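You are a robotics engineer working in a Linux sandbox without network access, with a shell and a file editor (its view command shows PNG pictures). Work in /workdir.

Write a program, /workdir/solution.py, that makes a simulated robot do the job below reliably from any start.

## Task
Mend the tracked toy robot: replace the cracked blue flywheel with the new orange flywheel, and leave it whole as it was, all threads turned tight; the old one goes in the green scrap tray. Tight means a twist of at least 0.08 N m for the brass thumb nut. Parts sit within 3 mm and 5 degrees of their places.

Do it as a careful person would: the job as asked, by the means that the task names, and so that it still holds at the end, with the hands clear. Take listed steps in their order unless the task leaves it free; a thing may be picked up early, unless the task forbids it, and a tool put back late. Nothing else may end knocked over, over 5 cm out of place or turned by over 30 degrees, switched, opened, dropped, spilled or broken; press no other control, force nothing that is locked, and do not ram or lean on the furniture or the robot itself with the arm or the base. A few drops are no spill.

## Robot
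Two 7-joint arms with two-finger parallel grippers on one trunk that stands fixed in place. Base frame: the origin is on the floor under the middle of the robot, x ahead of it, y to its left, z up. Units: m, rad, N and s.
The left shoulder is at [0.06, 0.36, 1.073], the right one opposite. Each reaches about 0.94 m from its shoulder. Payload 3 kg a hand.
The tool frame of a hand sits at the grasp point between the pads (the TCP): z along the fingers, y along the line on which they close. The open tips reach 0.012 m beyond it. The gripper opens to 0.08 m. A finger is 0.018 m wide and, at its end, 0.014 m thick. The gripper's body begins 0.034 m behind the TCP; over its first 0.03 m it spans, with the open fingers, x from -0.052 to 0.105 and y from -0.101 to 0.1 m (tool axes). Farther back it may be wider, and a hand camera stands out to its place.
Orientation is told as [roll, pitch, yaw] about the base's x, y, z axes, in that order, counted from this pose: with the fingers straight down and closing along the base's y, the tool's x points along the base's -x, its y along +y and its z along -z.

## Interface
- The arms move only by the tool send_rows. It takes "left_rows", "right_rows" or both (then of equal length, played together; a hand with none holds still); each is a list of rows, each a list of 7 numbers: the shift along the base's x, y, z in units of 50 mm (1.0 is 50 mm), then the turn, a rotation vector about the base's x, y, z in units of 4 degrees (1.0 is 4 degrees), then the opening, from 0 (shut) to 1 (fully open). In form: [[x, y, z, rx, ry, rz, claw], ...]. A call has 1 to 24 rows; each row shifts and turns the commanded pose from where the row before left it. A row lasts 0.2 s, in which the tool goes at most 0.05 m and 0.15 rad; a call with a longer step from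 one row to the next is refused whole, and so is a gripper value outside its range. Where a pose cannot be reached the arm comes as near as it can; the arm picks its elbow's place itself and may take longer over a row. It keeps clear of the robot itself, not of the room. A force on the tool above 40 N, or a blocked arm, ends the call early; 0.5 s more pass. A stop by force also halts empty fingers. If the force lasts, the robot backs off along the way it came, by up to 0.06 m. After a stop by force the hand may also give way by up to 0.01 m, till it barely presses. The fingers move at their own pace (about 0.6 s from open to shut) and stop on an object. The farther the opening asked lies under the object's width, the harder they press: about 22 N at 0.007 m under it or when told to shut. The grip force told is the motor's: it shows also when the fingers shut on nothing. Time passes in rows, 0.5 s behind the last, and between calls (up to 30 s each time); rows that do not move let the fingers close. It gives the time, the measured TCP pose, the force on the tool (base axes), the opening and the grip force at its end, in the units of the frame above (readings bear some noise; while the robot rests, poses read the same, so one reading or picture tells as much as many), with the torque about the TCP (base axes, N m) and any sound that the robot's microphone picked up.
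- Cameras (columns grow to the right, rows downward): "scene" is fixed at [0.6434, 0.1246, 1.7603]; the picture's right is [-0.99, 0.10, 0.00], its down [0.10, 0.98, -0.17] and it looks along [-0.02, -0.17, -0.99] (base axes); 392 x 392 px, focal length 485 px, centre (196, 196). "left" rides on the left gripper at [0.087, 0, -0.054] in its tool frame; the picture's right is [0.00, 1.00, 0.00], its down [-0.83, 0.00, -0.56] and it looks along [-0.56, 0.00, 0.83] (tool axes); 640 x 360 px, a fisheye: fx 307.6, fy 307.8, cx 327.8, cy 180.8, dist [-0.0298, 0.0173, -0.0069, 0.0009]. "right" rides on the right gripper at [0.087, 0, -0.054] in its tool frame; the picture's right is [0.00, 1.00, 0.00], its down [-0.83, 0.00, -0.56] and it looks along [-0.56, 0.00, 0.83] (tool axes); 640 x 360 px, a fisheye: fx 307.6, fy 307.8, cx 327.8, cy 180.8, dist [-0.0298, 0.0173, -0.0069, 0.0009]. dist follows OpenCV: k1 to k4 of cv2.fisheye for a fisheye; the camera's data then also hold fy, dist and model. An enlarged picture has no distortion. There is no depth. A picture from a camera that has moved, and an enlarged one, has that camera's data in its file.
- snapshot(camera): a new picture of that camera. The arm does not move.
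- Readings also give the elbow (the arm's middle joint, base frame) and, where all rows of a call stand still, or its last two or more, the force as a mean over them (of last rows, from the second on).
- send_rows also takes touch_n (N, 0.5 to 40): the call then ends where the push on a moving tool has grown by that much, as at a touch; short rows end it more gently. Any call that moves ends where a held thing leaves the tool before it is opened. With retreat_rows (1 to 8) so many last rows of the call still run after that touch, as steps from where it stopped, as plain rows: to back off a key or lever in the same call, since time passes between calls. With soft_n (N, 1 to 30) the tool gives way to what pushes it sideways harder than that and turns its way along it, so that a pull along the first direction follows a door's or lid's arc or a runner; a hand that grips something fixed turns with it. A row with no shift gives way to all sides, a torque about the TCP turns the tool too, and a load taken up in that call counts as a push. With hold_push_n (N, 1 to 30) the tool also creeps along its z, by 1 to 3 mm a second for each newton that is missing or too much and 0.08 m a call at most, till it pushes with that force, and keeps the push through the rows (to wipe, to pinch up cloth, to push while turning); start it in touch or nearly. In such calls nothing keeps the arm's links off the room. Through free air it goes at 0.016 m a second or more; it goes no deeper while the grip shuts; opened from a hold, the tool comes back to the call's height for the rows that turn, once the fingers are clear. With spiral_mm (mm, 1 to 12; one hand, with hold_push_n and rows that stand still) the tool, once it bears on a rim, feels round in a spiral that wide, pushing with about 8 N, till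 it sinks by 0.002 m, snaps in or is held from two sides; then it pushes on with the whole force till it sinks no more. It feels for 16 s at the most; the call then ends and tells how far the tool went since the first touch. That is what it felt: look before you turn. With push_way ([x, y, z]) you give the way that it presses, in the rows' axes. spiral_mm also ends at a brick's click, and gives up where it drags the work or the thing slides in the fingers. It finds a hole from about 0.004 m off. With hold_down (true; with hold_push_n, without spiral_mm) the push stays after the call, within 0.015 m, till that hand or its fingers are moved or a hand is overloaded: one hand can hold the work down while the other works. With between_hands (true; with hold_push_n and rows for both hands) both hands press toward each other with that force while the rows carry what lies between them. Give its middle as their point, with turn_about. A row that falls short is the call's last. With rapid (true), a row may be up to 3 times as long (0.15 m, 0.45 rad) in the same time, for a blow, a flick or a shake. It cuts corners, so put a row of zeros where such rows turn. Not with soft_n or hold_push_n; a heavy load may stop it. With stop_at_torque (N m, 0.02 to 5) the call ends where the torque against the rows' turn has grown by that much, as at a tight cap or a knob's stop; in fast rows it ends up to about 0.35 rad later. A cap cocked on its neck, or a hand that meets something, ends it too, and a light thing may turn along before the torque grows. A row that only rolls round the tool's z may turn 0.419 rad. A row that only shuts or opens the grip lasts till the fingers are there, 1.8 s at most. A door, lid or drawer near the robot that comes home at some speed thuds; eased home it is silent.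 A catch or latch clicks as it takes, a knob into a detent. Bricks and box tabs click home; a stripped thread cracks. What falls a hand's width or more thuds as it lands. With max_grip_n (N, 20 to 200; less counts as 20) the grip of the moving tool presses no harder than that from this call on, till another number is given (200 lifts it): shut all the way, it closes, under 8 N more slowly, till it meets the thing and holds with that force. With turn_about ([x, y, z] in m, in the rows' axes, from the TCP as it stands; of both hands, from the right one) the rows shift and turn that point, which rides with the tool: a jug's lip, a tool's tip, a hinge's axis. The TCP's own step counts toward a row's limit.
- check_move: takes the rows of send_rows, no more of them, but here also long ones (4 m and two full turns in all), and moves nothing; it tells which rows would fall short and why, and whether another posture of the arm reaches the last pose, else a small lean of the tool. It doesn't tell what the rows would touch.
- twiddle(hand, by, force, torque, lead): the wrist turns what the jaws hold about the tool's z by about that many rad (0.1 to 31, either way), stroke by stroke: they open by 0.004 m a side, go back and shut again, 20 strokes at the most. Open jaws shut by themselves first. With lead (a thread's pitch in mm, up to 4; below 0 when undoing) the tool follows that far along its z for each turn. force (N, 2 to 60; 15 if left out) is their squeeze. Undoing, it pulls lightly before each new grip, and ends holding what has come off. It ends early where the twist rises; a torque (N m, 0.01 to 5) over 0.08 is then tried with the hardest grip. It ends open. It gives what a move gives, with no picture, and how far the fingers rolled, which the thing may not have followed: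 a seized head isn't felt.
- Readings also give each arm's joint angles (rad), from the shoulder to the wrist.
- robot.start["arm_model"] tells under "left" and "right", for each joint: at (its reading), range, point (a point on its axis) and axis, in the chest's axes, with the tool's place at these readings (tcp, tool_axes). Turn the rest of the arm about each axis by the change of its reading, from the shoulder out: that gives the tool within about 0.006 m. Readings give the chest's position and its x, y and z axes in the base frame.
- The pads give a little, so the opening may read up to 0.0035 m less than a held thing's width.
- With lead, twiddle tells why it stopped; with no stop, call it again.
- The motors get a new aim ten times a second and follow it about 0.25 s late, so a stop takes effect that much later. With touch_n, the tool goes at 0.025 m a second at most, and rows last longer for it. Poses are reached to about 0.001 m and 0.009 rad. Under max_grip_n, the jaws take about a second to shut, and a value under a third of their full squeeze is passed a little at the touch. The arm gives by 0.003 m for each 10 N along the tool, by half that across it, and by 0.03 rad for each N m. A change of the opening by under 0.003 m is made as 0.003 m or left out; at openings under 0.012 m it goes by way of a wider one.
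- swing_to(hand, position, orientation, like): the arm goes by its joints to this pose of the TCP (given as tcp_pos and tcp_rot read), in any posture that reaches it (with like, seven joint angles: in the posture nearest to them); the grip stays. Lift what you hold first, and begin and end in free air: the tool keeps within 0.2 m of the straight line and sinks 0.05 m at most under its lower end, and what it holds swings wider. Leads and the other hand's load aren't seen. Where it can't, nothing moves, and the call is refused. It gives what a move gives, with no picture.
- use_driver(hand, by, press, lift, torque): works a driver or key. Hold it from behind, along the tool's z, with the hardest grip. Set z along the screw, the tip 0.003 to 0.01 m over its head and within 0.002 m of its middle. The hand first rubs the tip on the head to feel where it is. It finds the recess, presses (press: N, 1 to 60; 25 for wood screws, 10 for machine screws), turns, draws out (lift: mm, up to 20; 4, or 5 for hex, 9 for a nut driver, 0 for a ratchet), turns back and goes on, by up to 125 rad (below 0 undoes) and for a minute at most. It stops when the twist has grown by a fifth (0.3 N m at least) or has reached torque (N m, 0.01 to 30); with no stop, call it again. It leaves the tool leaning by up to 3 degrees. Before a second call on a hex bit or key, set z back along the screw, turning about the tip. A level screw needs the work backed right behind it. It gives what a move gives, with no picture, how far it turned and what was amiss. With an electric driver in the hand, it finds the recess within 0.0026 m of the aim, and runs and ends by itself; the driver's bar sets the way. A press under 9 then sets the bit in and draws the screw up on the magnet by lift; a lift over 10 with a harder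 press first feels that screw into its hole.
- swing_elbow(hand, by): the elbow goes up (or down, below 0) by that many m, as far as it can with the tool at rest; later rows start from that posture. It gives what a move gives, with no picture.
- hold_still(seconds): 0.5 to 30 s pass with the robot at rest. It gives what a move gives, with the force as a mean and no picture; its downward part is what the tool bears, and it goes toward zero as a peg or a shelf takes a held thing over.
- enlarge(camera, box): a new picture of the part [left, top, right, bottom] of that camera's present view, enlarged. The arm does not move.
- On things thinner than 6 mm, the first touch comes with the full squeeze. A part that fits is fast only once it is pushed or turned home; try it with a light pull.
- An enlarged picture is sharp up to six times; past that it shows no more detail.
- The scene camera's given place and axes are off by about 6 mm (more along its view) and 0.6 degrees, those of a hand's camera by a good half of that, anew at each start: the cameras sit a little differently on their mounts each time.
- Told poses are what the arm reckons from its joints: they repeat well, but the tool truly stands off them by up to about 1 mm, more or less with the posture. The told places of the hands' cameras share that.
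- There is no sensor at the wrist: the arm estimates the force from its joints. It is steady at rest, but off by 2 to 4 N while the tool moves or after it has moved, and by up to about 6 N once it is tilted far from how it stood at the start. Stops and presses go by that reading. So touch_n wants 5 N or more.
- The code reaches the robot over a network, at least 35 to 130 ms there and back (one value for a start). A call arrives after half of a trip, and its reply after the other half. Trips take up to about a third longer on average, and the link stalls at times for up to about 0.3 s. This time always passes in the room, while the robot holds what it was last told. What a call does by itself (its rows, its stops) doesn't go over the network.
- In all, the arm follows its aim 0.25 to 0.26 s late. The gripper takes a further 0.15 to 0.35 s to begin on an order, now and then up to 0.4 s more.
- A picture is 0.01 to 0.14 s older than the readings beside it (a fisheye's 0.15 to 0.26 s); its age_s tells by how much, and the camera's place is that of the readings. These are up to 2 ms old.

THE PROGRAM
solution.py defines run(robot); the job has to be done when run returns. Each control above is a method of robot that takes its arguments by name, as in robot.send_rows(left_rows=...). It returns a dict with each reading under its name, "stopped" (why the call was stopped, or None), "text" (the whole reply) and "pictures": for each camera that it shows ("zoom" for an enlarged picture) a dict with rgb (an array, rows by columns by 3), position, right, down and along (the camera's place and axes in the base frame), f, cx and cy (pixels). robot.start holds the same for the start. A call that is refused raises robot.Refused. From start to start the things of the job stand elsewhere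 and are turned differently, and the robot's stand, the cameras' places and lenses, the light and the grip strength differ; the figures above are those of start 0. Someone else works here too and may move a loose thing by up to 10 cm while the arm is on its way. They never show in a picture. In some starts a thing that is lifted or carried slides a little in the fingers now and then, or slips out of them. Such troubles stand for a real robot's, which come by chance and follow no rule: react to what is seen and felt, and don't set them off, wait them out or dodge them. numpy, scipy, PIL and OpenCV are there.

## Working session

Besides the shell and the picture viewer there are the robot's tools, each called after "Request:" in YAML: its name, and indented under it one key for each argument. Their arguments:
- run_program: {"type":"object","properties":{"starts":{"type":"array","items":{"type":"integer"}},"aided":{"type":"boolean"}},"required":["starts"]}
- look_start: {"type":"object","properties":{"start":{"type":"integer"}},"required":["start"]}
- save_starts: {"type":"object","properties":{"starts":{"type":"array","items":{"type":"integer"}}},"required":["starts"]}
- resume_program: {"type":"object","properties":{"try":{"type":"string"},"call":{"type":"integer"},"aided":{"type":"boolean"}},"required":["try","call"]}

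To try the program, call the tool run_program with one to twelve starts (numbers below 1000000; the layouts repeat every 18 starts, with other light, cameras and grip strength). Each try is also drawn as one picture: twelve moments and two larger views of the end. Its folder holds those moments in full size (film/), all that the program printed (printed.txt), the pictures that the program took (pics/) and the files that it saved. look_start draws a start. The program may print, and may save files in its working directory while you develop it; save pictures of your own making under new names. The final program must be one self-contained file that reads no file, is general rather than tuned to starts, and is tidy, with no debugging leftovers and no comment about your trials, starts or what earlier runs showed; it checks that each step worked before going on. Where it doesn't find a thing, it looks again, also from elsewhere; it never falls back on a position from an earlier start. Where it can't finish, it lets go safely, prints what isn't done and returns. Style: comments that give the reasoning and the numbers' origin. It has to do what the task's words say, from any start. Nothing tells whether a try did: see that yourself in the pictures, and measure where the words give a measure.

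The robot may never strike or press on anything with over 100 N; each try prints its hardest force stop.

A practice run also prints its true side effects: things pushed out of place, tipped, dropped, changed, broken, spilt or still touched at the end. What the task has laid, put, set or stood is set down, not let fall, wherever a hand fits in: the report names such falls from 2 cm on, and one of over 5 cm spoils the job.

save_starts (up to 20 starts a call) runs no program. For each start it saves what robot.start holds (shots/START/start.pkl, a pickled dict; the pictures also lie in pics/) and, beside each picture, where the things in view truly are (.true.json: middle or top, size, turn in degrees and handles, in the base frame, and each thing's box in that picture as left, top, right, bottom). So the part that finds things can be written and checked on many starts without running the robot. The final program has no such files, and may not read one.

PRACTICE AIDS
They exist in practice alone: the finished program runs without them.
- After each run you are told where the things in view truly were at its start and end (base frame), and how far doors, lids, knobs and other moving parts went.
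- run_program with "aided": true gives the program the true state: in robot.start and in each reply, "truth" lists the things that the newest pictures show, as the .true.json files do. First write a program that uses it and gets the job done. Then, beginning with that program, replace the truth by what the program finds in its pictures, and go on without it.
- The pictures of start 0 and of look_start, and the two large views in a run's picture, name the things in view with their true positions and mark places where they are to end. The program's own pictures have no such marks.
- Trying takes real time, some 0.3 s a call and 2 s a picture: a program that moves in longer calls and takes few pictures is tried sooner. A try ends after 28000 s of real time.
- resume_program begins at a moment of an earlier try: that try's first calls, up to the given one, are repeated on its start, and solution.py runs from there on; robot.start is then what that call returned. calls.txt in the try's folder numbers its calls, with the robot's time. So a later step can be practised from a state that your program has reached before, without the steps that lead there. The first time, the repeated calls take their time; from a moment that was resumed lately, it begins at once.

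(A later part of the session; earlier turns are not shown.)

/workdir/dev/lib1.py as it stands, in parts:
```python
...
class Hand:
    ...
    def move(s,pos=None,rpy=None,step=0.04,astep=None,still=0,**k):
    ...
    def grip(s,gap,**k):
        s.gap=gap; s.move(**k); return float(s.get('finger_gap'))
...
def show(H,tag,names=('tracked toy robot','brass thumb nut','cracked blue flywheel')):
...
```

Request:
resume_program:
  try: "007_start1"
  call: 126
  aided: true

```text
start 1: the program ran to its end; ended at 368 s after 167 calls; force stops 0; side effects: flywheel nut is still touched; picture: runs/011_start1/film.png
truly, at the start (base frame, m): tracked toy robot middle [0.612, 0.015, 0.833], turned -93.0 degrees; orange flywheel middle [0.708, 0.218, 0.805], turned -86.0 degrees; brass thumb nut middle [0.612, 0.019, 0.863], turned -93.0 degrees; cracked blue flywheel middle [0.612, 0.019, 0.851], turned -93.0 degrees; green scrap tray top [0.69, -0.13, 0.804], turned -87.0 degrees; green scrap tray middle [0.69, -0.13, 0.813], turned -87.0 degrees
truly, at the end (base frame, m): tracked toy robot middle [0.613, 0.016, 0.833], turned -93.0 degrees; orange flywheel middle [0.708, 0.218, 0.805], turned -86.0 degrees; brass thumb nut middle [0.613, 0.02, 0.863], turned 70.0 degrees; cracked blue flywheel middle [0.613, 0.02, 0.851], turned -93.0 degrees; green scrap tray top [0.69, -0.13, 0.804], turned -87.0 degrees; green scrap tray middle [0.69, -0.13, 0.813], turned -87.0 degrees; trophy cup middle [0.885, 0.05, 0.853], turned -100.0 degrees; red score dial middle [0.903, -0.077, 0.817], turned to 0.0 degrees (shut 0.0, open 200.0); blue score dial middle [0.903, -0.169, 0.817], turned to 0.0 degrees (shut 0.0, open 200.0)
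truly, parts that move: red score dial turns from 0 (shut) to 200 (open) degrees: 0 at the start, 0 to 0 on the way, 0 at the end; blue score dial turns from 0 (shut) to 200 (open) degrees: 0 at the start, 0 to 0 on the way, 0 at the end; white flipper toy robot rear wheels turns from 0 (shut) to 360 (open) degrees: -0 at the start, -0 to -0 on the way, -0 at the end; white flipper toy robot front wheels turns from 0 (shut) to 360 (open) degrees: -0 at the start, -0 to -0 on the way, -0 at the end; grey scoop of the white robot turns from 0 (shut) to 70 (open) degrees: -0 at the start, -0 to -0 on the way, -0 at the end
.065
fine t=309.8 p=[0.6129, 0.0196, 0.8716] r=[0.002, -0.002, -1.4] F=[0.1, -2.1, 7.4] Mz=-0.03 gap=0.023  || robot [0.613, 0.015, 0.833] -93.0 0 | nut [0.613, 0.02, 0.864] -174.0 0 | flywheel [0.613, 0.02, 0.851] -93.0 0
     -0.02
fine t=315.1 p=[0.6129, 0.0196, 0.8716] r=[0.002, 0.003, -1.604] F=[0.5, -2.2, 7.5] Mz=-0.08 gap=0.023  || robot [0.613, 0.015, 0.833] -93.0 0 | nut [0.613, 0.02, 0.864] 174.0 0 | flywheel [0.613, 0.02, 0.851] -93.0 0
     -0.073
fine t=320.5 p=[0.6129, 0.0196, 0.8716] r=[0.002, 0.002, -1.801] F=[-0.5, -2.8, 7.7] Mz=0.07 gap=0.023  || robot [0.613, 0.016, 0.833] -93.0 0 | nut [0.613, 0.02, 0.864] 163.0 0 | flywheel [0.613, 0.02, 0.851] -93.0 0
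     0.08
fine t=325.9 p=[0.6129, 0.0197, 0.8715] r=[0.002, 0.002, -2.004] F=[0.0, -1.3, 7.6] Mz=0.05 gap=0.023  || robot [0.613, 0.016, 0.833] -93.0 0 | nut [0.613, 0.02, 0.864] 151.0 0 | flywheel [0.613, 0.02, 0.851] -93.0 0
     0.057
fine t=331.2 p=[0.6129, 0.0197, 0.8715] r=[0.002, 0.002, -2.206] F=[0.4, -0.8, 7.6] Mz=0.11 gap=0.023  || robot [0.613, 0.016, 0.833] -93.0 0 | nut [0.613, 0.02, 0.864] 139.0 0 | flywheel [0.613, 0.02, 0.851] -93.0 0
     0.118
fine t=336.6 p=[0.6128, 0.0198, 0.8715] r=[0.004, 0.004, -2.403] F=[-0.7, -3.1, 8.6] Mz=-0.05 gap=0.023  || robot [0.613, 0.016, 0.833] -93.0 0 | nut [0.613, 0.02, 0.863] 128.0 0 | flywheel [0.613, 0.02, 0.851] -93.0 0
     -0.05
fine t=341.9 p=[0.6129, 0.0199, 0.8714] r=[0.003, 0.005, -2.607] F=[-0.2, -2.7, 6.9] Mz=-0.1 gap=0.023  || robot [0.613, 0.016, 0.833] -93.0 0 | nut [0.613, 0.02, 0.863] 116.0 0 | flywheel [0.613, 0.02, 0.851] -93.0 0
     -0.095
fine t=347.3 p=[0.6129, 0.02, 0.8714] r=[0.004, 0.002, -2.803] F=[-0.9, -1.8, 6.8] Mz=0.0 gap=0.023  || robot [0.613, 0.016, 0.833] -93.0 0 | nut [0.613, 0.02, 0.863] 105.0 0 | flywheel [0.613, 0.02, 0.851] -93.0 0
     0.0
fine t=352.6 p=[0.6129, 0.02, 0.8714] r=[0.002, 0.007, -3.005] F=[0.4, 1.2, 7.4] Mz=0.07 gap=0.023  || robot [0.613, 0.016, 0.833] -93.0 0 | nut [0.613, 0.02, 0.863] 93.0 0 | flywheel [0.613, 0.02, 0.851] -93.0 0
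     0.07
fine t=358.0 p=[0.6129, 0.02, 0.8713] r=[0.002, 0.005, 3.077] F=[-1.4, 0.5, 8.3] Mz=0.02 gap=0.023  || robot [0.613, 0.016, 0.833] -93.0 0 | nut [0.613, 0.02, 0.863] 82.0 0 | flywheel [0.613, 0.02, 0.851] -93.0 0
     0.023
fine t=363.3 p=[0.613, 0.02, 0.8713] r=[0.0, 0.007, 2.878] F=[2.2, -2.8, 7.1] Mz=0.15 gap=0.023  || robot [0.613, 0.016, 0.833] -93.0 0 | nut [0.613, 0.02, 0.863] 70.0 0 | flywheel [0.613, 0.02, 0.851] -93.0 0
     0.132
```

```bash
cd /workdir; D=$(ls -d runs/* | tail -1); cat $D/printed.txt | sed 's/r=\[[^,]*,[^,]*,/yaw=[/' | cut -c1-240 | head -42
```

```text
seat t=162.7 p=[0.613, 0.0197, 0.8561] yaw=[ 1.573] F=[1.5, -1.6, 3.4] Mz=0.06 gap=0.0472  || robot [0.613, 0.015, 0.833] -89.0 0 | nut [0.62, 0.13, 0.807] -93.0 0 | flywheel [0.613, 0.019, 0.851] -88.0 0
atnut t=172.9 p=[0.6198, 0.1303, 0.8169] yaw=[ -1.574] F=[-0.3, -1.6, 0.6] Mz=-0.06 gap=0.0401  || robot [0.613, 0.015, 0.833] -89.0 0 | nut [0.62, 0.13, 0.807] -93.0 0 | flywheel [0.613, 0.019, 0.851] -88.0 0
grip t=174.2 p=[0.6198, 0.1304, 0.8168] yaw=[ -1.574] F=[0.0, -1.7, 0.6] Mz=-0.06 gap=0.023  || robot [0.613, 0.015, 0.833] -89.0 0 | nut [0.62, 0.13, 0.807] -93.0 0 | flywheel [0.613, 0.019, 0.851] -88.0 0
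above t=180.3 p=[0.6124, 0.0203, 0.8859] yaw=[ 0.998] F=[0.3, -0.7, 1.2] Mz=0.05 gap=0.023  || robot [0.613, 0.015, 0.833] -89.0 0 | nut [0.612, 0.02, 0.876] 55.0 0 | flywheel [0.613, 0.019, 0.851] -88.0 0
on t=181.8 p=[0.6119, 0.0199, 0.8789] yaw=[ 0.997] F=[-1.0, -1.2, 5.3] Mz=0.1 gap=0.023  || robot [0.612, 0.015, 0.833] -89.0 0 | nut [0.612, 0.02, 0.869] 55.0 0 | flywheel [0.612, 0.019, 0.851] -88.0 0
turned t=184.8 p=[0.612, 0.0198, 0.8779] yaw=[ 2.564] F=[0.7, -2.8, 3.8] Mz=0.07 gap=0.023  || robot [0.612, 0.015, 0.833] -89.0 0 | nut [0.612, 0.02, 0.869] 145.0 0 | flywheel [0.612, 0.019, 0.851] -88.0 0
back t=189.4 p=[0.6122, 0.0205, 0.8778] yaw=[ 1.0] F=[1.0, -1.2, 0.8] Mz=-0.01 gap=0.034  || robot [0.612, 0.015, 0.833] -89.0 0 | nut [0.612, 0.02, 0.869] 145.0 0 | flywheel [0.612, 0.019, 0.851] -88.0 0
turned t=194.3 p=[0.6124, 0.0207, 0.8768] yaw=[ 2.565] F=[-2.0, -1.1, 2.3] Mz=0.07 gap=0.0232  || robot [0.613, 0.016, 0.833] -90.0 0 | nut [0.613, 0.021, 0.868] -126.0 0 | flywheel [0.613, 0.02, 0.851] -90.0 0
back t=198.9 p=[0.6119, 0.0201, 0.8762] yaw=[ 1.0] F=[-0.1, -1.7, -0.1] Mz=0.12 gap=0.0342  || robot [0.613, 0.016, 0.833] -90.0 0 | nut [0.613, 0.021, 0.868] -125.0 0 | flywheel [0.613, 0.02, 0.851] -90.0 0
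turned t=204.0 p=[0.6125, 0.0197, 0.8761] yaw=[ 2.566] F=[4.0, -5.2, 3.3] Mz=0.01 gap=0.0232  || robot [0.612, 0.016, 0.834] -92.0 0 | nut [0.612, 0.02, 0.867] -36.0 0 | flywheel [0.612, 0.02, 0.851] -92.0 0
back t=208.8 p=[0.6123, 0.0211, 0.8756] yaw=[ 1.004] F=[0.5, -1.1, 1.8] Mz=-0.05 gap=0.0342  || robot [0.612, 0.016, 0.833] -92.0 0 | nut [0.612, 0.02, 0.867] -36.0 0 | flywheel [0.612, 0.02, 0.851] -91.0 0
turned t=213.7 p=[0.612, 0.0205, 0.8749] yaw=[ 2.56] F=[0.1, -1.7, 2.9] Mz=0.04 gap=0.0232  || robot [0.612, 0.016, 0.833] -92.0 0 | nut [0.612, 0.02, 0.866] 54.0 0 | flywheel [0.612, 0.02, 0.851] -92.0 0
back t=218.5 p=[0.6127, 0.0208, 0.8745] yaw=[ 1.002] F=[1.4, -0.5, -0.7] Mz=-0.12 gap=0.0342  || robot [0.612, 0.016, 0.833] -92.0 0 | nut [0.612, 0.02, 0.866] 54.0 0 | flywheel [0.612, 0.02, 0.851] -92.0 0
turned t=223.4 p=[0.6122, 0.0206, 0.8744] yaw=[ 2.566] F=[-0.6, -0.9, 4.7] Mz=-0.03 gap=0.0232  || robot [0.612, 0.016, 0.833] -93.0 0 | nut [0.612, 0.02, 0.866] 144.0 0 | flywheel [0.612, 0.02, 0.851] -92.0 0
back t=228.0 p=[0.6123, 0.0204, 0.8742] yaw=[ 1.0] F=[1.7, -1.5, 0.2] Mz=0.06 gap=0.0342  || robot [0.612, 0.016, 0.833] -93.0 0 | nut [0.612, 0.02, 0.866] 144.0 0 | flywheel [0.612, 0.02, 0.851] -92.0 0
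turned t=232.7 p=[0.6126, 0.02, 0.8737] yaw=[ 2.56] F=[0.5, -1.0, 2.8] Mz=0.06 gap=0.0232  || robot [0.612, 0.016, 0.833] -93.0 0 | nut [0.613, 0.02, 0.865] -127.0 0 | flywheel [0.612, 0.02, 0.851] -92.0 0
back t=237.3 p=[0.6124, 0.0197, 0.8731] yaw=[ 1.004] F=[1.1, 0.2, -0.4] Mz=0.18 gap=0.0342  || robot [0.612, 0.016, 0.833] -93.0 0 | nut [0.613, 0.02, 0.865] -126.0 0 | flywheel [0.612, 0.02, 0.851] -92.0 0
turned t=242.3 p=[0.6123, 0.0199, 0.8723] yaw=[ 2.564] F=[1.3, -0.1, 3.4] Mz=0.04 gap=0.023  || robot [0.612, 0.016, 0.833] -94.0 0 | nut [0.612, 0.02, 0.864] -37.0 0 | flywheel [0.612, 0.02, 0.851] -93.0 0
back t=247.1 p=[0.6122, 0.0202, 0.8729] yaw=[ 1.002] F=[0.8, -1.4, 0.9] Mz=-0.05 gap=0.034  || robot [0.612, 0.016, 0.833] -94.0 0 | nut [0.612, 0.02, 0.864] -37.0 0 | flywheel [0.612, 0.02, 0.851] -93.0 0
fine t=250.9 p=[0.6126, 0.0199, 0.8725] yaw=[ 0.798] F=[-2.5, 0.6, 10.1] Mz=0.0 gap=0.0232  || robot [0.612, 0.016, 0.833] -94.0 0 | nut [0.612, 0.02, 0.864] -48.0 0 | flywheel [0.612, 0.02, 0.851] -93.0 0
     0.008
fine t=256.3 p=[0.6127, 0.0198, 0.8726] yaw=[ 0.599] F=[-2.1, 0.6, 10.0] Mz=-0.01 gap=0.0232  || robot [0.612, 0.015, 0.833] -94.0 0 | nut [0.613, 0.02, 0.864] -59.0 0 | flywheel [0.612, 0.019, 0.851] -93.0 0
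     0.005
fine t=261.6 p=[0.6128, 0.0197, 0.8725] yaw=[ 0.394] F=[-1.1, -2.7, 9.5] Mz=-0.13 gap=0.0232  || robot [0.612, 0.015, 0.833] -94.0 0 | nut [0.613, 0.02, 0.864] -71.0 0 | flywheel [0.612, 0.019, 0.851] -93.0 0
     -0.12
fine t=267.0 p=[0.6129, 0.0197, 0.8724] yaw=[ 0.197] F=[1.4, -2.8, 8.6] Mz=0.09 gap=0.0232  || robot [0.612, 0.015, 0.833] -94.0 0 | nut [0.613, 0.02, 0.864] -82.0 0 | flywheel [0.612, 0.019, 0.851] -93.0 0
     0.092
fine t=272.3 p=[0.6129, 0.0197, 0.8723] yaw=[ -0.005] F=[0.8, -2.5, 7.5] Mz=-0.01 gap=0.0232  || robot [0.612, 0.015, 0.833] -94.0 0 | nut [0.613, 0.02, 0.864] -94.0 0 | flywheel [0.612, 0.019, 0.851] -93.0 0
     -0.008
fine t=277.7 p=[0.6128, 0.0196, 0.8722] yaw=[ -0.202] F=[1.7, -0.7, 8.4] Mz=0.01 gap=0.0232  || robot [0.612, 0.015, 0.833] -94.0 0 | nut [0.613, 0.02, 0.864] -105.0 0 | flywheel [0.612, 0.019, 0.851] -93.0 0
     0.012
fine t=283.0 p=[0.6128, 0.0196, 0.8721] yaw=[ -0.407] F=[0.5, -1.6, 7.8] Mz=0.04 gap=0.023  || robot [0.612, 0.015, 0.833] -94.0 0 | nut [0.613, 0.02, 0.864] -117.0 0 | flywheel [0.612, 0.019, 0.851] -93.0 0
     0.05
fine t=288.4 p=[0.6129, 0.0196, 0.8721] yaw=[ -0.602] F=[0.6, -2.4, 7.4] Mz=-0.08 gap=0.023  || robot [0.612, 0.015, 0.833] -94.0 0 | nut [0.613, 0.02, 0.864] -128.0 0 | flywheel [0.613, 0.019, 0.851] -93.0 0
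     -0.07
fine t=293.7 p=[0.613, 0.0196, 0.8719] yaw=[ -0.803] F=[0.0, -2.0, 7.1] Mz=-0.08 gap=0.023  || robot [0.613, 0.015, 0.833] -94.0 0 | nut [0.613, 0.02, 0.864] -140.0 0 | flywheel [0.613, 0.019, 0.851] -93.0 0
     -0.078
fine t=299.1 p=[0.6129, 0.0196, 0.8718] yaw=[ -1.002] F=[2.3, -2.0, 6.6] Mz=-0.01 gap=0.023  || robot [0.613, 0.015, 0.833] -94.0 0 | nut [0.613, 0.02, 0.864] -151.0 0 | flywheel [0.613, 0.019, 0.851] -93.0 0
     -0.002
fine t=304.4 p=[0.613, 0.0196, 0.8717] yaw=[ -1.202] F=[-0.5, -1.1, 7.1] Mz=0.06 gap=0.023  || robot [0.613, 0.015, 0.833] -94.0 0 | nut [0.613, 0.02, 0.864] -163.0 0 | flywheel [0.613, 0.02, 0.851] -93.0 0
     0.065
fine t=309.8 p=[0.6129, 0.0196, 0.8716] yaw=[ -1.4] F=[0.1, -2.1, 7.4] Mz=-0.03 gap=0.023  || robot [0.613, 0.015, 0.833] -93.0 0 | nut [0.613, 0.02, 0.864] -174.0 0 | flywheel [0.613, 0.02, 0.851] -93.0 0
```

```bash
cd /workdir; tail -2 runs/011_start1/calls.txt; cat dev/lib1.py > solution.py; cat >> solution.py <<'E'
def run(robot):
    L=Hand(robot,'left',robot.hold_still(seconds=0.5)); L.gap=0
    L.rpy[2]-=2*np.pi; L.rpy[:2]=0; L.pos[2]-=0.003
    L.move(L.pos+[0,0,0.003]); L.grip(0.034); L.move(rpy=[0,0,1.0]); show(L,'back')
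    L.grip(0); L.move(L.pos+[0,0,-0.006])
    for k in range(30):
        L.move(rpy=L.rpy-[0,0,0.07],still=1); show(L,'fine')
E
```

```text
292 366.5 s hold_still
293 367.5 s hold_still
```

Request:
resume_program:
  try: "011_start1"
  call: 293
  aided: true

```text
start 1: the program ran to its end; ended at 403 s after 36 calls; force stops 0; side effects: flywheel nut is still touched; picture: runs/012_start1/film.png
truly, at the start (base frame, m): tracked toy robot middle [0.612, 0.015, 0.833], turned -93.0 degrees; orange flywheel middle [0.708, 0.218, 0.805], turned -86.0 degrees; brass thumb nut middle [0.612, 0.019, 0.863], turned -93.0 degrees; cracked blue flywheel middle [0.612, 0.019, 0.851], turned -93.0 degrees; green scrap tray top [0.69, -0.13, 0.804], turned -87.0 degrees; green scrap tray middle [0.69, -0.13, 0.813], turned -87.0 degrees
truly, at the end (base frame, m): tracked toy robot middle [0.613, 0.016, 0.833], turned -98.0 degrees; orange flywheel middle [0.708, 0.218, 0.805], turned -86.0 degrees; brass thumb nut middle [0.614, 0.02, 0.863], turned 44.0 degrees; cracked blue flywheel middle [0.613, 0.02, 0.851], turned -98.0 degrees; green scrap tray top [0.69, -0.13, 0.804], turned -87.0 degrees; green scrap tray middle [0.69, -0.13, 0.813], turned -87.0 degrees; trophy cup middle [0.885, 0.05, 0.853], turned -100.0 degrees; red score dial middle [0.903, -0.077, 0.817], turned to 0.0 degrees (shut 0.0, open 200.0); blue score dial middle [0.903, -0.169, 0.817], turned to 0.0 degrees (shut 0.0, open 200.0)
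truly, parts that move: red score dial turns from 0 (shut) to 200 (open) degrees: 0 at the start, 0 to 0 on the way, 0 at the end; blue score dial turns from 0 (shut) to 200 (open) degrees: 0 at the start, 0 to 0 on the way, 0 at the end; white flipper toy robot rear wheels turns from 0 (shut) to 360 (open) degrees: -0 at the start, -0 to -0 on the way, -0 at the end; white flipper toy robot front wheels turns from 0 (shut) to 360 (open) degrees: -0 at the start, -0 to -0 on the way, -0 at the end; grey scoop of the white robot turns from 0 (shut) to 70 (open) degrees: -0 at the start, -0 to -0 on the way, -0 at the end
0.023  || robot [0.613, 0.016, 0.833] -97.0 0 | nut [0.614, 0.02, 0.863] 46.0 0 | flywheel [0.613, 0.02, 0.851] -96.0 0
fine t=393.9 p=[0.6137, 0.0201, 0.8705] r=[0.0, 0.0, -0.396] F=[0.4, -1.2, 10.6] Mz=0.0 gap=0.0229  || robot [0.613, 0.016, 0.833] -97.0 0 | nut [0.614, 0.02, 0.863] 46.0 0 | flywheel [0.613, 0.02, 0.851] -97.0 0
fine t=394.9 p=[0.6135, 0.0203, 0.8705] r=[-0.003, -0.006, -0.464] F=[1.5, -1.8, 10.0] Mz=0.15 gap=0.0227  || robot [0.613, 0.016, 0.833] -97.0 0 | nut [0.614, 0.02, 0.863] 46.0 0 | flywheel [0.613, 0.02, 0.851] -97.0 0
fine t=395.8 p=[0.6138, 0.0201, 0.8706] r=[-0.003, -0.003, -0.529] F=[-0.9, -0.1, 11.5] Mz=0.18 gap=0.0227  || robot [0.613, 0.016, 0.833] -97.0 0 | nut [0.614, 0.02, 0.863] 46.0 0 | flywheel [0.613, 0.02, 0.851] -97.0 0
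fine t=396.8 p=[0.6135, 0.0201, 0.8706] r=[-0.001, -0.002, -0.6] F=[-1.3, -2.0, 11.4] Mz=0.21 gap=0.0227  || robot [0.613, 0.016, 0.833] -98.0 0 | nut [0.614, 0.02, 0.863] 45.0 0 | flywheel [0.613, 0.02, 0.851] -98.0 0
fine t=397.7 p=[0.6138, 0.0199, 0.8705] r=[0.0, -0.002, -0.672] F=[0.3, -2.5, 10.9] Mz=0.17 gap=0.023  || robot [0.613, 0.016, 0.833] -98.0 0 | nut [0.614, 0.02, 0.863] 44.0 0 | flywheel [0.613, 0.02, 0.851] -98.0 0
fine t=398.7 p=[0.6135, 0.02, 0.8705] r=[0.0, 0.0, -0.747] F=[1.0, -0.7, 11.1] Mz=0.11 gap=0.023  || robot [0.613, 0.016, 0.833] -98.0 0 | nut [0.614, 0.02, 0.863] 44.0 0 | flywheel [0.613, 0.02, 0.851] -98.0 0
fine t=399.6 p=[0.6136, 0.02, 0.8705] r=[0.0, 0.0, -0.815] F=[-0.5, -1.3, 11.3] Mz=0.18 gap=0.0232  || robot [0.613, 0.016, 0.833] -98.0 0 | nut [0.614, 0.02, 0.863] 44.0 0 | flywheel [0.613, 0.02, 0.851] -98.0 0
fine t=400.6 p=[0.6137, 0.0198, 0.8705] r=[0.0, 0.0, -0.888] F=[0.0, -1.6, 11.0] Mz=0.0 gap=0.023  || robot [0.613, 0.016, 0.833] -98.0 0 | nut [0.614, 0.02, 0.863] 44.0 0 | flywheel [0.613, 0.02, 0.851] -98.0 0
fine t=401.5 p=[0.6139, 0.0194, 0.8703] r=[0.001, -0.005, -0.959] F=[2.4, -1.6, 8.8] Mz=-0.05 gap=0.0229  || robot [0.613, 0.016, 0.833] -98.0 0 | nut [0.614, 0.02, 0.863] 44.0 0 | flywheel [0.613, 0.02, 0.851] -98.0 0
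fine t=402.5 p=[0.6139, 0.0194, 0.8704] r=[0.0, -0.005, -1.025] F=[0.3, -1.3, 10.2] Mz=0.04 gap=0.0227  || robot [0.613, 0.016, 0.833] -98.0 0 | nut [0.614, 0.02, 0.863] 44.0 0 | flywheel [0.613, 0.02, 0.851] -98.0 0
fine t=403.4 p=[0.6138, 0.0195, 0.8704] r=[0.001, -0.005, -1.089] F=[0.4, -1.7, 10.4] Mz=0.16 gap=0.0227  || robot [0.613, 0.016, 0.833] -98.0 0 | nut [0.614, 0.02, 0.863] 44.0 0 | flywheel [0.613, 0.02, 0.851] -98.0 0
```

```bash
cd /workdir; D=$(ls -d runs/* | tail -1); cat $D/printed.txt | sed 's/r=\[[^,]*,[^,]*,/yaw=[/; s/robot \[[^]]*\]/toy/; s/flywheel \[[^]]*\]/wheel/' | cut -c1-240 | head -22
```

```text
back t=373.2 p=[0.6122, 0.0202, 0.8708] yaw=[ 1.009] F=[1.4, 0.0, 0.0] Mz=-0.06 gap=0.034  || toy -94.0 0 | nut [0.613, 0.02, 0.863] 70.0 0 | wheel -93.0 0
fine t=375.9 p=[0.6121, 0.02, 0.8706] yaw=[ 0.937] F=[-1.6, -0.6, 11.9] Mz=0.03 gap=0.0227  || toy -94.0 0 | nut [0.613, 0.02, 0.863] 67.0 0 | wheel -93.0 0
fine t=376.8 p=[0.6121, 0.02, 0.8706] yaw=[ 0.868] F=[-1.7, -1.0, 12.2] Mz=0.11 gap=0.0227  || toy -94.0 0 | nut [0.613, 0.02, 0.863] 63.0 0 | wheel -93.0 0
fine t=377.8 p=[0.6121, 0.0201, 0.8706] yaw=[ 0.794] F=[-1.3, -0.8, 12.1] Mz=0.14 gap=0.0227  || toy -94.0 0 | nut [0.613, 0.02, 0.863] 59.0 0 | wheel -93.0 0
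fine t=378.7 p=[0.6121, 0.0201, 0.8706] yaw=[ 0.727] F=[-3.3, 1.5, 13.6] Mz=0.22 gap=0.0227  || toy -94.0 0 | nut [0.613, 0.02, 0.863] 55.0 0 | wheel -93.0 0
fine t=379.7 p=[0.6121, 0.0201, 0.8706] yaw=[ 0.656] F=[-4.0, 2.0, 13.9] Mz=0.05 gap=0.0227  || toy -94.0 0 | nut [0.613, 0.02, 0.863] 51.0 0 | wheel -93.0 0
fine t=380.6 p=[0.6121, 0.0201, 0.8706] yaw=[ 0.587] F=[-3.6, 1.3, 13.4] Mz=0.32 gap=0.0227  || toy -94.0 0 | nut [0.613, 0.02, 0.863] 49.0 0 | wheel -93.0 0
fine t=381.6 p=[0.6124, 0.0202, 0.8706] yaw=[ 0.52] F=[-3.6, 1.7, 13.2] Mz=0.27 gap=0.0227  || toy -95.0 0 | nut [0.613, 0.02, 0.863] 48.0 0 | wheel -94.0 0
fine t=382.5 p=[0.6129, 0.0201, 0.8706] yaw=[ 0.449] F=[-2.5, -0.4, 12.1] Mz=0.28 gap=0.0229  || toy -96.0 0 | nut [0.614, 0.02, 0.863] 47.0 0 | wheel -95.0 0
fine t=383.5 p=[0.6132, 0.0202, 0.8706] yaw=[ 0.375] F=[-1.4, 0.2, 12.0] Mz=0.25 gap=0.023  || toy -96.0 0 | nut [0.614, 0.02, 0.863] 47.0 0 | wheel -95.0 0
fine t=384.4 p=[0.6131, 0.0201, 0.8706] yaw=[ 0.306] F=[-1.2, 0.8, 12.7] Mz=0.13 gap=0.0232  || toy -96.0 0 | nut [0.614, 0.02, 0.863] 47.0 0 | wheel -95.0 0
fine t=385.4 p=[0.613, 0.0202, 0.8706] yaw=[ 0.238] F=[-1.2, 0.4, 11.5] Mz=-0.02 gap=0.023  || toy -96.0 0 | nut [0.614, 0.02, 0.863] 47.0 0 | wheel -95.0 0
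fine t=386.3 p=[0.6129, 0.0202, 0.8706] yaw=[ 0.159] F=[-1.5, 1.9, 11.8] Mz=0.0 gap=0.023  || toy -96.0 0 | nut [0.614, 0.02, 0.863] 47.0 0 | wheel -95.0 0
fine t=387.3 p=[0.6129, 0.0202, 0.8706] yaw=[ 0.092] F=[-4.3, 2.1, 13.0] Mz=-0.02 gap=0.0227  || toy -96.0 0 | nut [0.614, 0.02, 0.863] 47.0 0 | wheel -95.0 0
fine t=388.2 p=[0.6131, 0.0202, 0.8706] yaw=[ 0.028] F=[-1.4, 2.3, 12.1] Mz=0.21 gap=0.0227  || toy -96.0 0 | nut [0.614, 0.02, 0.863] 47.0 0 | wheel -95.0 0
fine t=389.2 p=[0.6133, 0.0201, 0.8705] yaw=[ -0.044] F=[-0.2, 2.4, 11.3] Mz=0.32 gap=0.0227  || toy -97.0 0 | nut [0.614, 0.02, 0.863] 46.0 0 | wheel -96.0 0
fine t=390.1 p=[0.6134, 0.0202, 0.8705] yaw=[ -0.11] F=[-0.4, 0.4, 11.0] Mz=0.22 gap=0.0229  || toy -97.0 0 | nut [0.614, 0.02, 0.863] 46.0 0 | wheel -96.0 0
fine t=391.1 p=[0.6136, 0.0202, 0.8705] yaw=[ -0.185] F=[0.0, 2.0, 11.3] Mz=0.2 gap=0.023  || toy -97.0 0 | nut [0.614, 0.02, 0.863] 46.0 0 | wheel -96.0 0
fine t=392.0 p=[0.6137, 0.0202, 0.8705] yaw=[ -0.258] F=[2.2, -2.0, 10.0] Mz=0.09 gap=0.0232  || toy -97.0 0 | nut [0.614, 0.02, 0.863] 46.0 0 | wheel -96.0 0
fine t=393.0 p=[0.6136, 0.0202, 0.8705] yaw=[ -0.327] F=[0.2, -0.8, 11.2] Mz=0.17 gap=0.023  || toy -97.0 0 | nut [0.614, 0.02, 0.863] 46.0 0 | wheel -96.0 0
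fine t=393.9 p=[0.6137, 0.0201, 0.8705] yaw=[ -0.396] F=[0.4, -1.2, 10.6] Mz=0.0 gap=0.0229  || toy -97.0 0 | nut [0.614, 0.02, 0.863] 46.0 0 | wheel -97.0 0
fine t=394.9 p=[0.6135, 0.0203, 0.8705] yaw=[ -0.464] F=[1.5, -1.8, 10.0] Mz=0.15 gap=0.0227  || toy -97.0 0 | nut [0.614, 0.02, 0.863] 46.0 0 | wheel -97.0 0
```

```bash
cd /workdir; cat > dev/aided.py <<'E'
import json
import numpy as np, cv2
from scipy.spatial.transform import Rotation
DOWN=np.diag([-1.,1.,-1.]); UP=np.array([0,0,1.])
NAMES={'nut':'brass thumb nut','blue':'cracked blue flywheel','orange':'orange flywheel','tray':'green scrap tray','toy':'tracked toy robot','cup':'trophy cup'}
def tool_axes(rpy): return Rotation.from_euler('xyz',rpy).as_matrix()@DOWN
def wrap(a,period=2*np.pi): return (a+period/2)%period-period/2
def heading(a): return np.array([np.cos(a),np.sin(a),0.])
class Again(Exception): pass
class Hand:
    def __init__(s,job,name):
        s.job=job; s.robot=job.robot; s.name=name; s.side=1 if name=='left' else -1
        s.shoulder=np.array([0.06,0.36*s.side,1.073])
        s.pos=s.get('tcp_pos'); s.rpy=s.get('tcp_rot'); s.gap=0.08; s.parked=False
        s.cam=job.robot.start['pictures'][name]
        s.calibrated=False
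    def get(s,k): return np.array(s.job.r[s.name+'_'+k],float)
    def resync(s):
        s.pos=s.get('tcp_pos'); m=s.get('tcp_rot'); m[2]=s.rpy[2]+wrap(m[2]-s.rpy[2]); s.rpy=m
    def move(s,pos=None,rpy=None,step=0.04,astep=None,still=0,**k):
        pos=s.pos if pos is None else np.array(pos,float); rpy=s.rpy if rpy is None else np.array(rpy,float)
        d=np.linalg.norm(pos-s.pos)
        if astep is None: astep=0.4 if d<1e-9 and np.allclose(rpy[:2],0) and np.allclose(s.rpy[:2],0) else 0.14
        n=int(max(1,np.ceil(d/step),np.ceil(np.abs(rpy-s.rpy).sum()/astep)))
        P=np.linspace(s.pos,pos,n+1); Q=np.linspace(s.rpy,rpy,n+1)
        P=np.vstack([P]+[P[-1:]]*still); Q=np.vstack([Q]+[Q[-1:]]*still); n+=still
        rows=[[*((P[i+1]-P[i])/0.05),*(np.degrees(Rotation.from_matrix(tool_axes(Q[i+1])@tool_axes(Q[i]).T).as_rotvec())/4),s.gap/0.08] for i in range(n)]
        for i in range(0,n,24):
            r=s.job.r=s.robot.send_rows(**{s.name+'_rows':np.array(rows[i:i+24]).tolist()},**k)
            s.job.note(s)
            j=min(n,i+24); mid=(Q[i]+Q[j])/2
            s.pos,s.rpy=P[j],Q[j]
            if r['stopped'] or np.linalg.norm(s.get('tcp_pos')-s.pos)>0.012:
                print('STOP',s.name,r['stopped'],s.pos,s.get('tcp_pos'),[l for l in r['text'].split('\n')[15:]])
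                s.rpy=mid; s.resync(); return False
        return True
    def grip(s,gap,**k):
        s.gap=gap; s.move(**k); return float(s.get('finger_gap'))
    def bearing(s,p): return np.arctan2(p[1]-s.shoulder[1],p[0]-s.shoulder[0])
    def yaws(s,p):
        b=s.bearing(p); return (b-3.45,b+1.75) if s.side>0 else (b-1.75,b+3.45)
    def spare(s,p,rpy):
        z=tool_axes(rpy)[:,2]; d=p-0.207*z-s.shoulder; a=d@z
        return 0.7194-np.hypot(a,np.linalg.norm(d-a*z)-0.088)
def hand_points(gap):
    f=[(x,s*(gap/2+y),z) for s in(1,-1) for x in(-.009,0,.009) for y,z in((0,.012),(.014,.012),(.014,-.005),(.024,-.022))]
    b=[(x,y,-.034) for x in(-.028,0,.028) for y in np.linspace(-.101,.101,15)]
    b+=[(-.052,y,-.045) for y in(-.05,-.025,0,.025,.05)]+[(x,y,-.036) for x in(.06,.08,.105) for y in(-.015,.015)]
    return np.array(f+b)
class Job:
    def __init__(s,robot):
        s.robot=robot; s.r=robot.start; s.known={}; s.log=open('log.jsonl','w'); s.npic=0
        s.hands=[Hand(s,'left'),Hand(s,'right')]; s.T=0.8; s.note(None)
    def note(s,h,r=None):
        r=r or s.r
        for t in r.get('truth',[]):
            for k,n in NAMES.items():
                if t['name']==n and 'centre' in t:
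                    old=s.known.get(k)
                    s.known[k]=t
        if h is not None:
            extra=[l for l in r['text'].split('\n') if not l.startswith(('left_','right_','chest','time_s','left joints','right joints'))]
            if extra: print(r['time_s'],'EXTRA',extra)
    def at(s,k): return np.array(s.known[k]['centre'])
    def yaw(s,k): return np.radians(s.known[k]['yaw'])
    def shot(s,h,tag,centre=None,half=0.04):
        if h=='scene':
            r=s.robot.snapshot(camera='scene'); p=r['pictures']['scene']
        elif centre is None:
            r=s.robot.snapshot(camera=h.name); p=r['pictures'][h.name]
        else:
            R=tool_axes(h.get('tcp_rot')); q=R.T@(centre-h.get('tcp_pos'))-[0.087,0,-0.054]
            v=np.array([[0,1,0],[-.827,0,-.562],[-.562,0,.827]])@q; c=h.cam
            th=np.arctan2(np.hypot(*v[:2]),v[2]); uv=c['f']*th*v[:2]/np.hypot(*v[:2])+[c['cx'],c['cy']]
            w=min(179,max(54,c['f']*half/np.linalg.norm(v))); uv=np.clip(uv,w,[640-w,360-w])
            r=s.robot.enlarge(camera=h.name,box=[int(uv[0]-w),int(uv[1]-w),int(uv[0]+w),int(uv[1]+w)]); p=r['pictures']['zoom']
        s.note(None,r); s.npic+=1
        cv2.imwrite(f'p{s.npic:03d}.png',p['rgb'][...,::-1])
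        e={'n':s.npic,'tag':tag,'cam':{k:(v.tolist() if hasattr(v,'tolist') else v) for k,v in p.items() if k!='rgb'},'truth':s.known}
        if h!='scene': e.update(hand=h.name,tcp=h.get('tcp_pos').tolist(),rot=h.get('tcp_rot').tolist(),gap=float(h.get('finger_gap')))
        s.log.write(json.dumps(e)+'\n'); s.log.flush()
    def say(s,tag,h,*ks):
        print(f"{s.r['time_s']:.0f} {tag} {h.name} p={h.get('tcp_pos').tolist()} r={h.get('tcp_rot').tolist()} Fz={h.get('force')[2]} gap={h.get('finger_gap')} gf={h.get('grasp_force')} |",' | '.join(f"{k} {s.known[k]['centre']} {s.known[k]['yaw']} {s.known[k]['tilt']}" for k in ks))
    def stud(s): return s.at('toy')*[1,1,0]-0.0045*heading(s.yaw('toy'))+[0,0,s.T+0.067]
    def obstacles(s,skip=()):
        o=[]; T=s.T; st=s.stud()
        o+=[(*(st+d*heading(s.yaw('toy')))[:2],0.04,T+0.038) for d in(-0.025,0,0.035)]
        if 'stud' not in skip: o.append((*st[:2],0.03,T+0.07))
        c,a=s.at('tray'),s.yaw('tray')
        o+=[(*(c+0.0485*heading(a+k*np.pi/2)+u*heading(a+k*np.pi/2+np.pi/2))[:2],0.003,T+0.026) for k in range(4) for u in np.linspace(-.045,.045,16)]
        if 'cup' in s.known: o.append((*s.at('cup')[:2],0.05,T+0.105))
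        for k,r,hh in(('nut',.013,.007),('blue',.03,.005),('orange',.03,.005)):
            if k not in skip and s.at(k)[2]<T+0.03: o.append((*s.at(k)[:2],r,s.at(k)[2]+hh))
        return np.array(o)
    def clearance(s,p,rpy,gap,obs):
        P=p+hand_points(gap)@tool_axes(rpy).T
        d=np.maximum(np.linalg.norm(P[:,None,:2]-obs[None,:,:2],axis=2)-obs[:,2],P[:,None,2]-obs[:,3]).min()
        return min(d,P[24:,2].min()-s.T+0.005)
    def park(s,h):
        if h.parked: return
        h.move([*h.pos[:2],max(h.pos[2],0.97)])
        h.move([0.40,0.42*h.side,1.10],[0,0,0]); h.parked=True
    def travel(s,h,p,rpy,z=0.90):
        for o in s.hands:
            if o is not h: s.park(o)
        h.parked=False
        if h.pos[2]<z: h.move([*h.pos[:2],z],step=0.02)
        if not h.move([*p[:2],max(p[2],z)],rpy): raise Again('travel')
        if p[2]<z: h.move(p,step=0.02)
    def grip_pose(s,kind,centre,yaw,pitch):
        rpy=np.array([0,pitch,yaw]); z=tool_axes(rpy)[:,2]
        depth=(0.010 if kind=='nut' else 0.0095)-0.009*abs(np.tan(pitch))*(0 if kind=='nut' else 1)
        return centre-(depth if kind=='nut' else depth-0.0005)*z*1.0+(0 if kind=='nut' else 0.0)*UP,rpy
    def rate(s,h,kind,centre,yaw,pitch,gap,obs):
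        lo,hi=h.yaws(centre)
        if not lo<=yaw<=hi: return -1e9
        p,rpy=s.grip_pose(kind,centre,yaw,pitch)
        sp=min(h.spare(p,rpy),h.spare(np.array([*p[:2],0.93]),rpy))
        if sp<0.004: return -1e9
        c=s.clearance(p,rpy,gap,obs)
        if c<0.002: return -1e9
        return min(c,0.025)*40+min(sp,0.04)*10-abs(pitch)*2-0.02*abs(yaw-(lo+hi)/2)
    def plan(s,kind,goals,goal_yaw=None,skip=()):
        c=s.at(kind); obs=s.obstacles((kind,)+(('stud',) if c[2]>s.T+0.04 else ())); obs2=s.obstacles((kind,)+skip); w=0.024 if kind=='nut' else 0.048
        best=(-1e8,); Y=np.radians(np.arange(-270,271,10.))
        for h in s.hands:
            for pitch in ((0,) if goal_yaw is not None or kind=='nut' else (0,.2,.35,.5)):
                pick=np.array([s.rate(h,kind,c,y,pitch,w+0.014,obs) if kind=='nut' or abs(wrap(y-s.yaw(kind),np.pi))<0.75 else -1e9 for y in Y])
                if pick.max()<-1e8: continue
                for g,cost in goals:
                    if goal_yaw is None:
                        pl=np.array([s.rate(h,kind,g,y,pitch,w+0.008,obs2) for y in Y])
                        S=pick[:,None]+pl[None]-0.05*np.abs(Y[:,None]-Y[None])-cost; i,j=np.unravel_index(S.argmax(),S.shape)
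                        if S[i,j]>best[0]: best=(S[i,j],h,pitch,Y[i],Y[j],g)
                    else:
                        for i in np.nonzero(pick>-1e8)[0]:
                            for k in range(-3,4):
                                y=Y[i]+wrap(goal_yaw-s.yaw(kind),np.pi)+k*np.pi
                                v=pick[i]+s.rate(h,kind,g,y,pitch,w+0.008,obs2)-0.05*abs(y-Y[i])
                                if v>best[0]: best=(v,h,pitch,Y[i],y,g)
        return best if len(best)>1 else None
    def spots(s,kind,near):
        pts=np.array([s.at(k)[:2] for k in('toy','tray','orange')]); obs=s.obstacles((kind,)); out=[]
        r=0.013 if kind=='nut' else 0.03
        for x in np.arange(pts[:,0].min()-0.01,pts[:,0].max()+0.04,0.02):
            for y in np.arange(pts[:,1].min(),pts[:,1].max()+0.1,0.02):
                c=(np.linalg.norm(obs[:,:2]-[x,y],axis=1)-obs[:,2]).min()-r
                if np.linalg.norm(s.at('tray')[:2]-[x,y])<0.08 or c<0.03: continue
                reach=max(np.linalg.norm(h.shoulder[:2]-[x,y]) for h in near)
                if reach>0.79: continue
                out.append((np.array([x,y,s.T+(0.007 if kind=='nut' else 0.005)]),3*np.linalg.norm(s.stud()[:2]-[x,y])-10*min(c,0.05)))
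        return sorted(out,key=lambda a:a[1])[:6]
    def calibrate(s,h,kind):
        if h.calibrated: return
        h.calibrated=True; c=s.at(kind); lo,hi=h.yaws(c); b=h.bearing(c)
        for yaw,pitch,up in((lo+.3,0,.06),(lo+.3+1.5,0,.06),(lo+.3+3.1,0,.06),(lo+.3+4.6,0,.06),(b-h.side*np.pi,.5,.06),(b,-.45,.07),(b,0,.15)):
            rpy=np.array([0,pitch,yaw]); p=c-up*tool_axes(rpy)[:,2]; p[2]=max(p[2],0.9)
            while h.spare(p,rpy)<0.006: p=p-0.005*heading(b)
            s.travel(h,p,rpy); h.move(still=1); s.shot(h,'cal_'+kind,s.at(kind),0.045)
    def pick(s,h,kind,yaw,pitch):
        w=0.024 if kind=='nut' else 0.048
        s.calibrate(h,'blue' if kind=='nut' and s.at('nut')[2]>s.T+0.05 else kind)
        c=s.at(kind); p,rpy=s.grip_pose(kind,c,yaw,pitch)
        h.gap=w+0.014
        s.travel(h,p+0.045*UP,rpy); s.shot(h,'wide_'+kind); s.shot(h,'hover_'+kind,c,0.045 if kind!='nut' else 0.03)
        if np.linalg.norm(s.at(kind)-c)>0.004: s.say('MOVED',h,kind); raise Again('moved')
        ok=h.move(p,step=0.005,touch_n=8); s.shot(h,'at_'+kind,c,0.04 if kind!='nut' else 0.022)
        if not ok or np.linalg.norm(s.at(kind)-c)>0.004: s.say('MOVED late',h,kind); h.move(h.pos+0.05*UP); raise Again('moved late')
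        g=h.grip(0); s.say('gripped',h,kind,'toy')
        return p,rpy
    def check(s,h,kind,tag):
        s.shot(h,tag+'_'+kind,h.get('tcp_pos')+0.006*tool_axes(h.rpy)[:,2],0.04 if kind!='nut' else 0.022); s.say(tag,h,kind,'toy')
        if h.get('finger_gap')<0.015:
            s.robot.hold_still(seconds=2); s.shot(h,'lost_'+kind); s.park(h); s.shot('scene','lost_'+kind); s.say('LOST',h,kind,'toy'); raise Again('lost')
    def lay(s,kind,goals,tray=False):
        pl=s.plan(kind,goals); print('plan',kind,pl and (round(pl[0],2),pl[1].name,*np.round(pl[2:5],2),pl[5]))
        if pl is None: raise Again('no plan')
        _,h,pitch,y0,y1,g=pl
        s.pick(h,kind,y0,pitch); h.move(h.pos+0.03*UP,step=0.006); s.check(h,kind,'lifted')
        p,rpy=s.grip_pose(kind,g,y1,pitch)
        s.travel(h,np.array([*p[:2],0.90]),rpy); s.shot(h,'wide_lay_'+kind); s.check(h,kind,'carried')
        if tray:
            g2=np.array([*s.at('tray')[:2],g[2]])
            if np.linalg.norm(g2-g)>0.004: s.say('TRAY MOVED',h,'tray'); p,rpy=s.grip_pose(kind,g2,y1,pitch); s.travel(h,np.array([*p[:2],0.90]),rpy)
        h.move(p+0.012*UP,step=0.015); h.move(p-0.003*UP,step=0.003,touch_n=8); s.say('laid',h,kind)
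        h.move(h.pos+0.002*UP); h.grip((0.024 if kind=='nut' else 0.048)+0.008); h.move(h.pos+0.05*UP,step=0.015); s.shot(h,'after_'+kind,g,0.07); s.say('left',h,kind,'toy')
    def mount(s,kind):
        seat=s.stud()+[0,0,-0.016 if kind=='orange' else 0.002]
        pl=s.plan(kind,[(seat,0)],s.yaw('toy') if kind=='orange' else None,('stud',)); print('plan',kind,pl and (round(pl[0],2),pl[1].name,*np.round(pl[2:5],2),pl[5]))
        if pl is None:
            s.lay(kind,s.spots(kind,[max(s.hands,key=lambda h:h.spare(seat,[0,0,0]))])); raise Again('relayed')
        _,h,pitch,y0,y1,g=pl
        s.pick(h,kind,y0,pitch); h.move(h.pos+0.03*UP,step=0.006); s.check(h,kind,'lifted')
        p,rpy=s.grip_pose(kind,g,y1,pitch); half=0.005 if kind=='orange' else 0.007
        for k in range(6):
            st=s.stud(); s.travel(h,st+[0,0,0.058 if kind=='orange' else 0.034],rpy); s.shot(h,'stud_'+kind,st-0.012*UP,0.03); s.check(h,kind,'carried')
            if k==0: s.shot(h,'wide_stud_'+kind)
            st=s.stud(); off=s.at(kind)-h.get('tcp_pos')
            if k: st=st+0.0012*heading(k*2.4)
            top=st+half*UP-off
            h.move(top+0.004*UP,step=0.01); h.move(top-0.004*UP,step=0.002); s.say('try',h,kind,'toy')
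            if h.get('tcp_pos')[2]<top[2]-0.002: break
            h.move(top+0.01*UP)
        else: raise Again('no entry')
        if kind=='orange':
            h.move(top-0.023*UP,step=0.004,touch_n=8); s.say('seated',h,kind,'toy'); h.move(h.pos+0.002*UP)
        h.grip((0.024 if kind=='nut' else 0.048)+0.01); h.move(h.pos+0.045*UP,step=0.015); s.shot(h,'mounted_'+kind,st-0.012*UP,0.07); s.say('mounted',h,kind,'toy')
    def screw(s,way):
        st=s.stud(); h=max(s.hands,key=lambda h:h.spare(st,[0,0,0])); s.calibrate(h,'blue')
        lo,hi=h.yaws(st); mid=(lo+hi)/2; y0,y1=mid+way*0.75*np.pi,mid-way*0.75*np.pi
        h.gap=0.036
        c=s.at('nut'); s.travel(h,c+0.05*UP,[0,0,y0]); s.shot(h,'wide_screw'); s.shot(h,'hover_screw',c-0.008*UP,0.045)
        if np.linalg.norm(s.at('nut')-c)>0.004: s.say('MOVED',h,'nut'); raise Again('moved')
        for k in range(9):
            c=s.at('nut'); h.move(c+0.010*UP,step=0.006)
            if k%3==0: s.shot(h,'stroke',c-0.008*UP,0.04)
            if np.linalg.norm(s.at('nut')-c)>0.004: s.say('MOVED',h,'nut'); h.move(h.pos+0.05*UP); raise Again('moved')
            h.grip(0); d=0.006 if (k==0 and way<0) or (k>=7 and way>0) else 0.003
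            h.move(h.pos-d*UP)
            if way>0 and k==8:
                M=[]
                for i in range(20): h.move(rpy=h.rpy-[0,0,0.1],still=1); M.append(float(h.get('moment')[2]))
                print('twist',M,np.mean(M[8:]))
            else: h.move(rpy=[0,0,y1])
            s.say('stroke',h,'nut','toy','blue' if way<0 else 'orange')
            h.move(h.pos+(d-way*0.0007)*UP); h.grip(0.036); h.move(rpy=[0,0,y0])
        h.move(h.pos+0.045*UP,step=0.015); s.shot(h,'done_screw',s.at('nut')-0.008*UP,0.07)
    def do(s):
        for h in s.hands: s.park(h)
        s.shot('scene','survey')
        for h in s.hands: s.shot(h,'survey')
        steps=[lambda:s.screw(-1),
               lambda:s.lay('nut',s.spots('nut',[max(s.hands,key=lambda h:h.spare(s.stud(),[0,0,0]))])),
               lambda:s.lay('blue',[(np.array([*s.at('tray')[:2],s.T+0.009]),0)],True),
               lambda:s.mount('orange'),lambda:s.mount('nut'),lambda:s.screw(1)]
        for step in steps:
            for k in range(4):
                try: step(); break
                except Again as e: print('AGAIN',e)
            else: print('GIVE UP'); break
        for h in s.hands: s.park(h)
        s.shot('scene','end')
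def run(robot): Job(robot).do()
E
cp dev/aided.py solution.py
```

```text
(no output)
```

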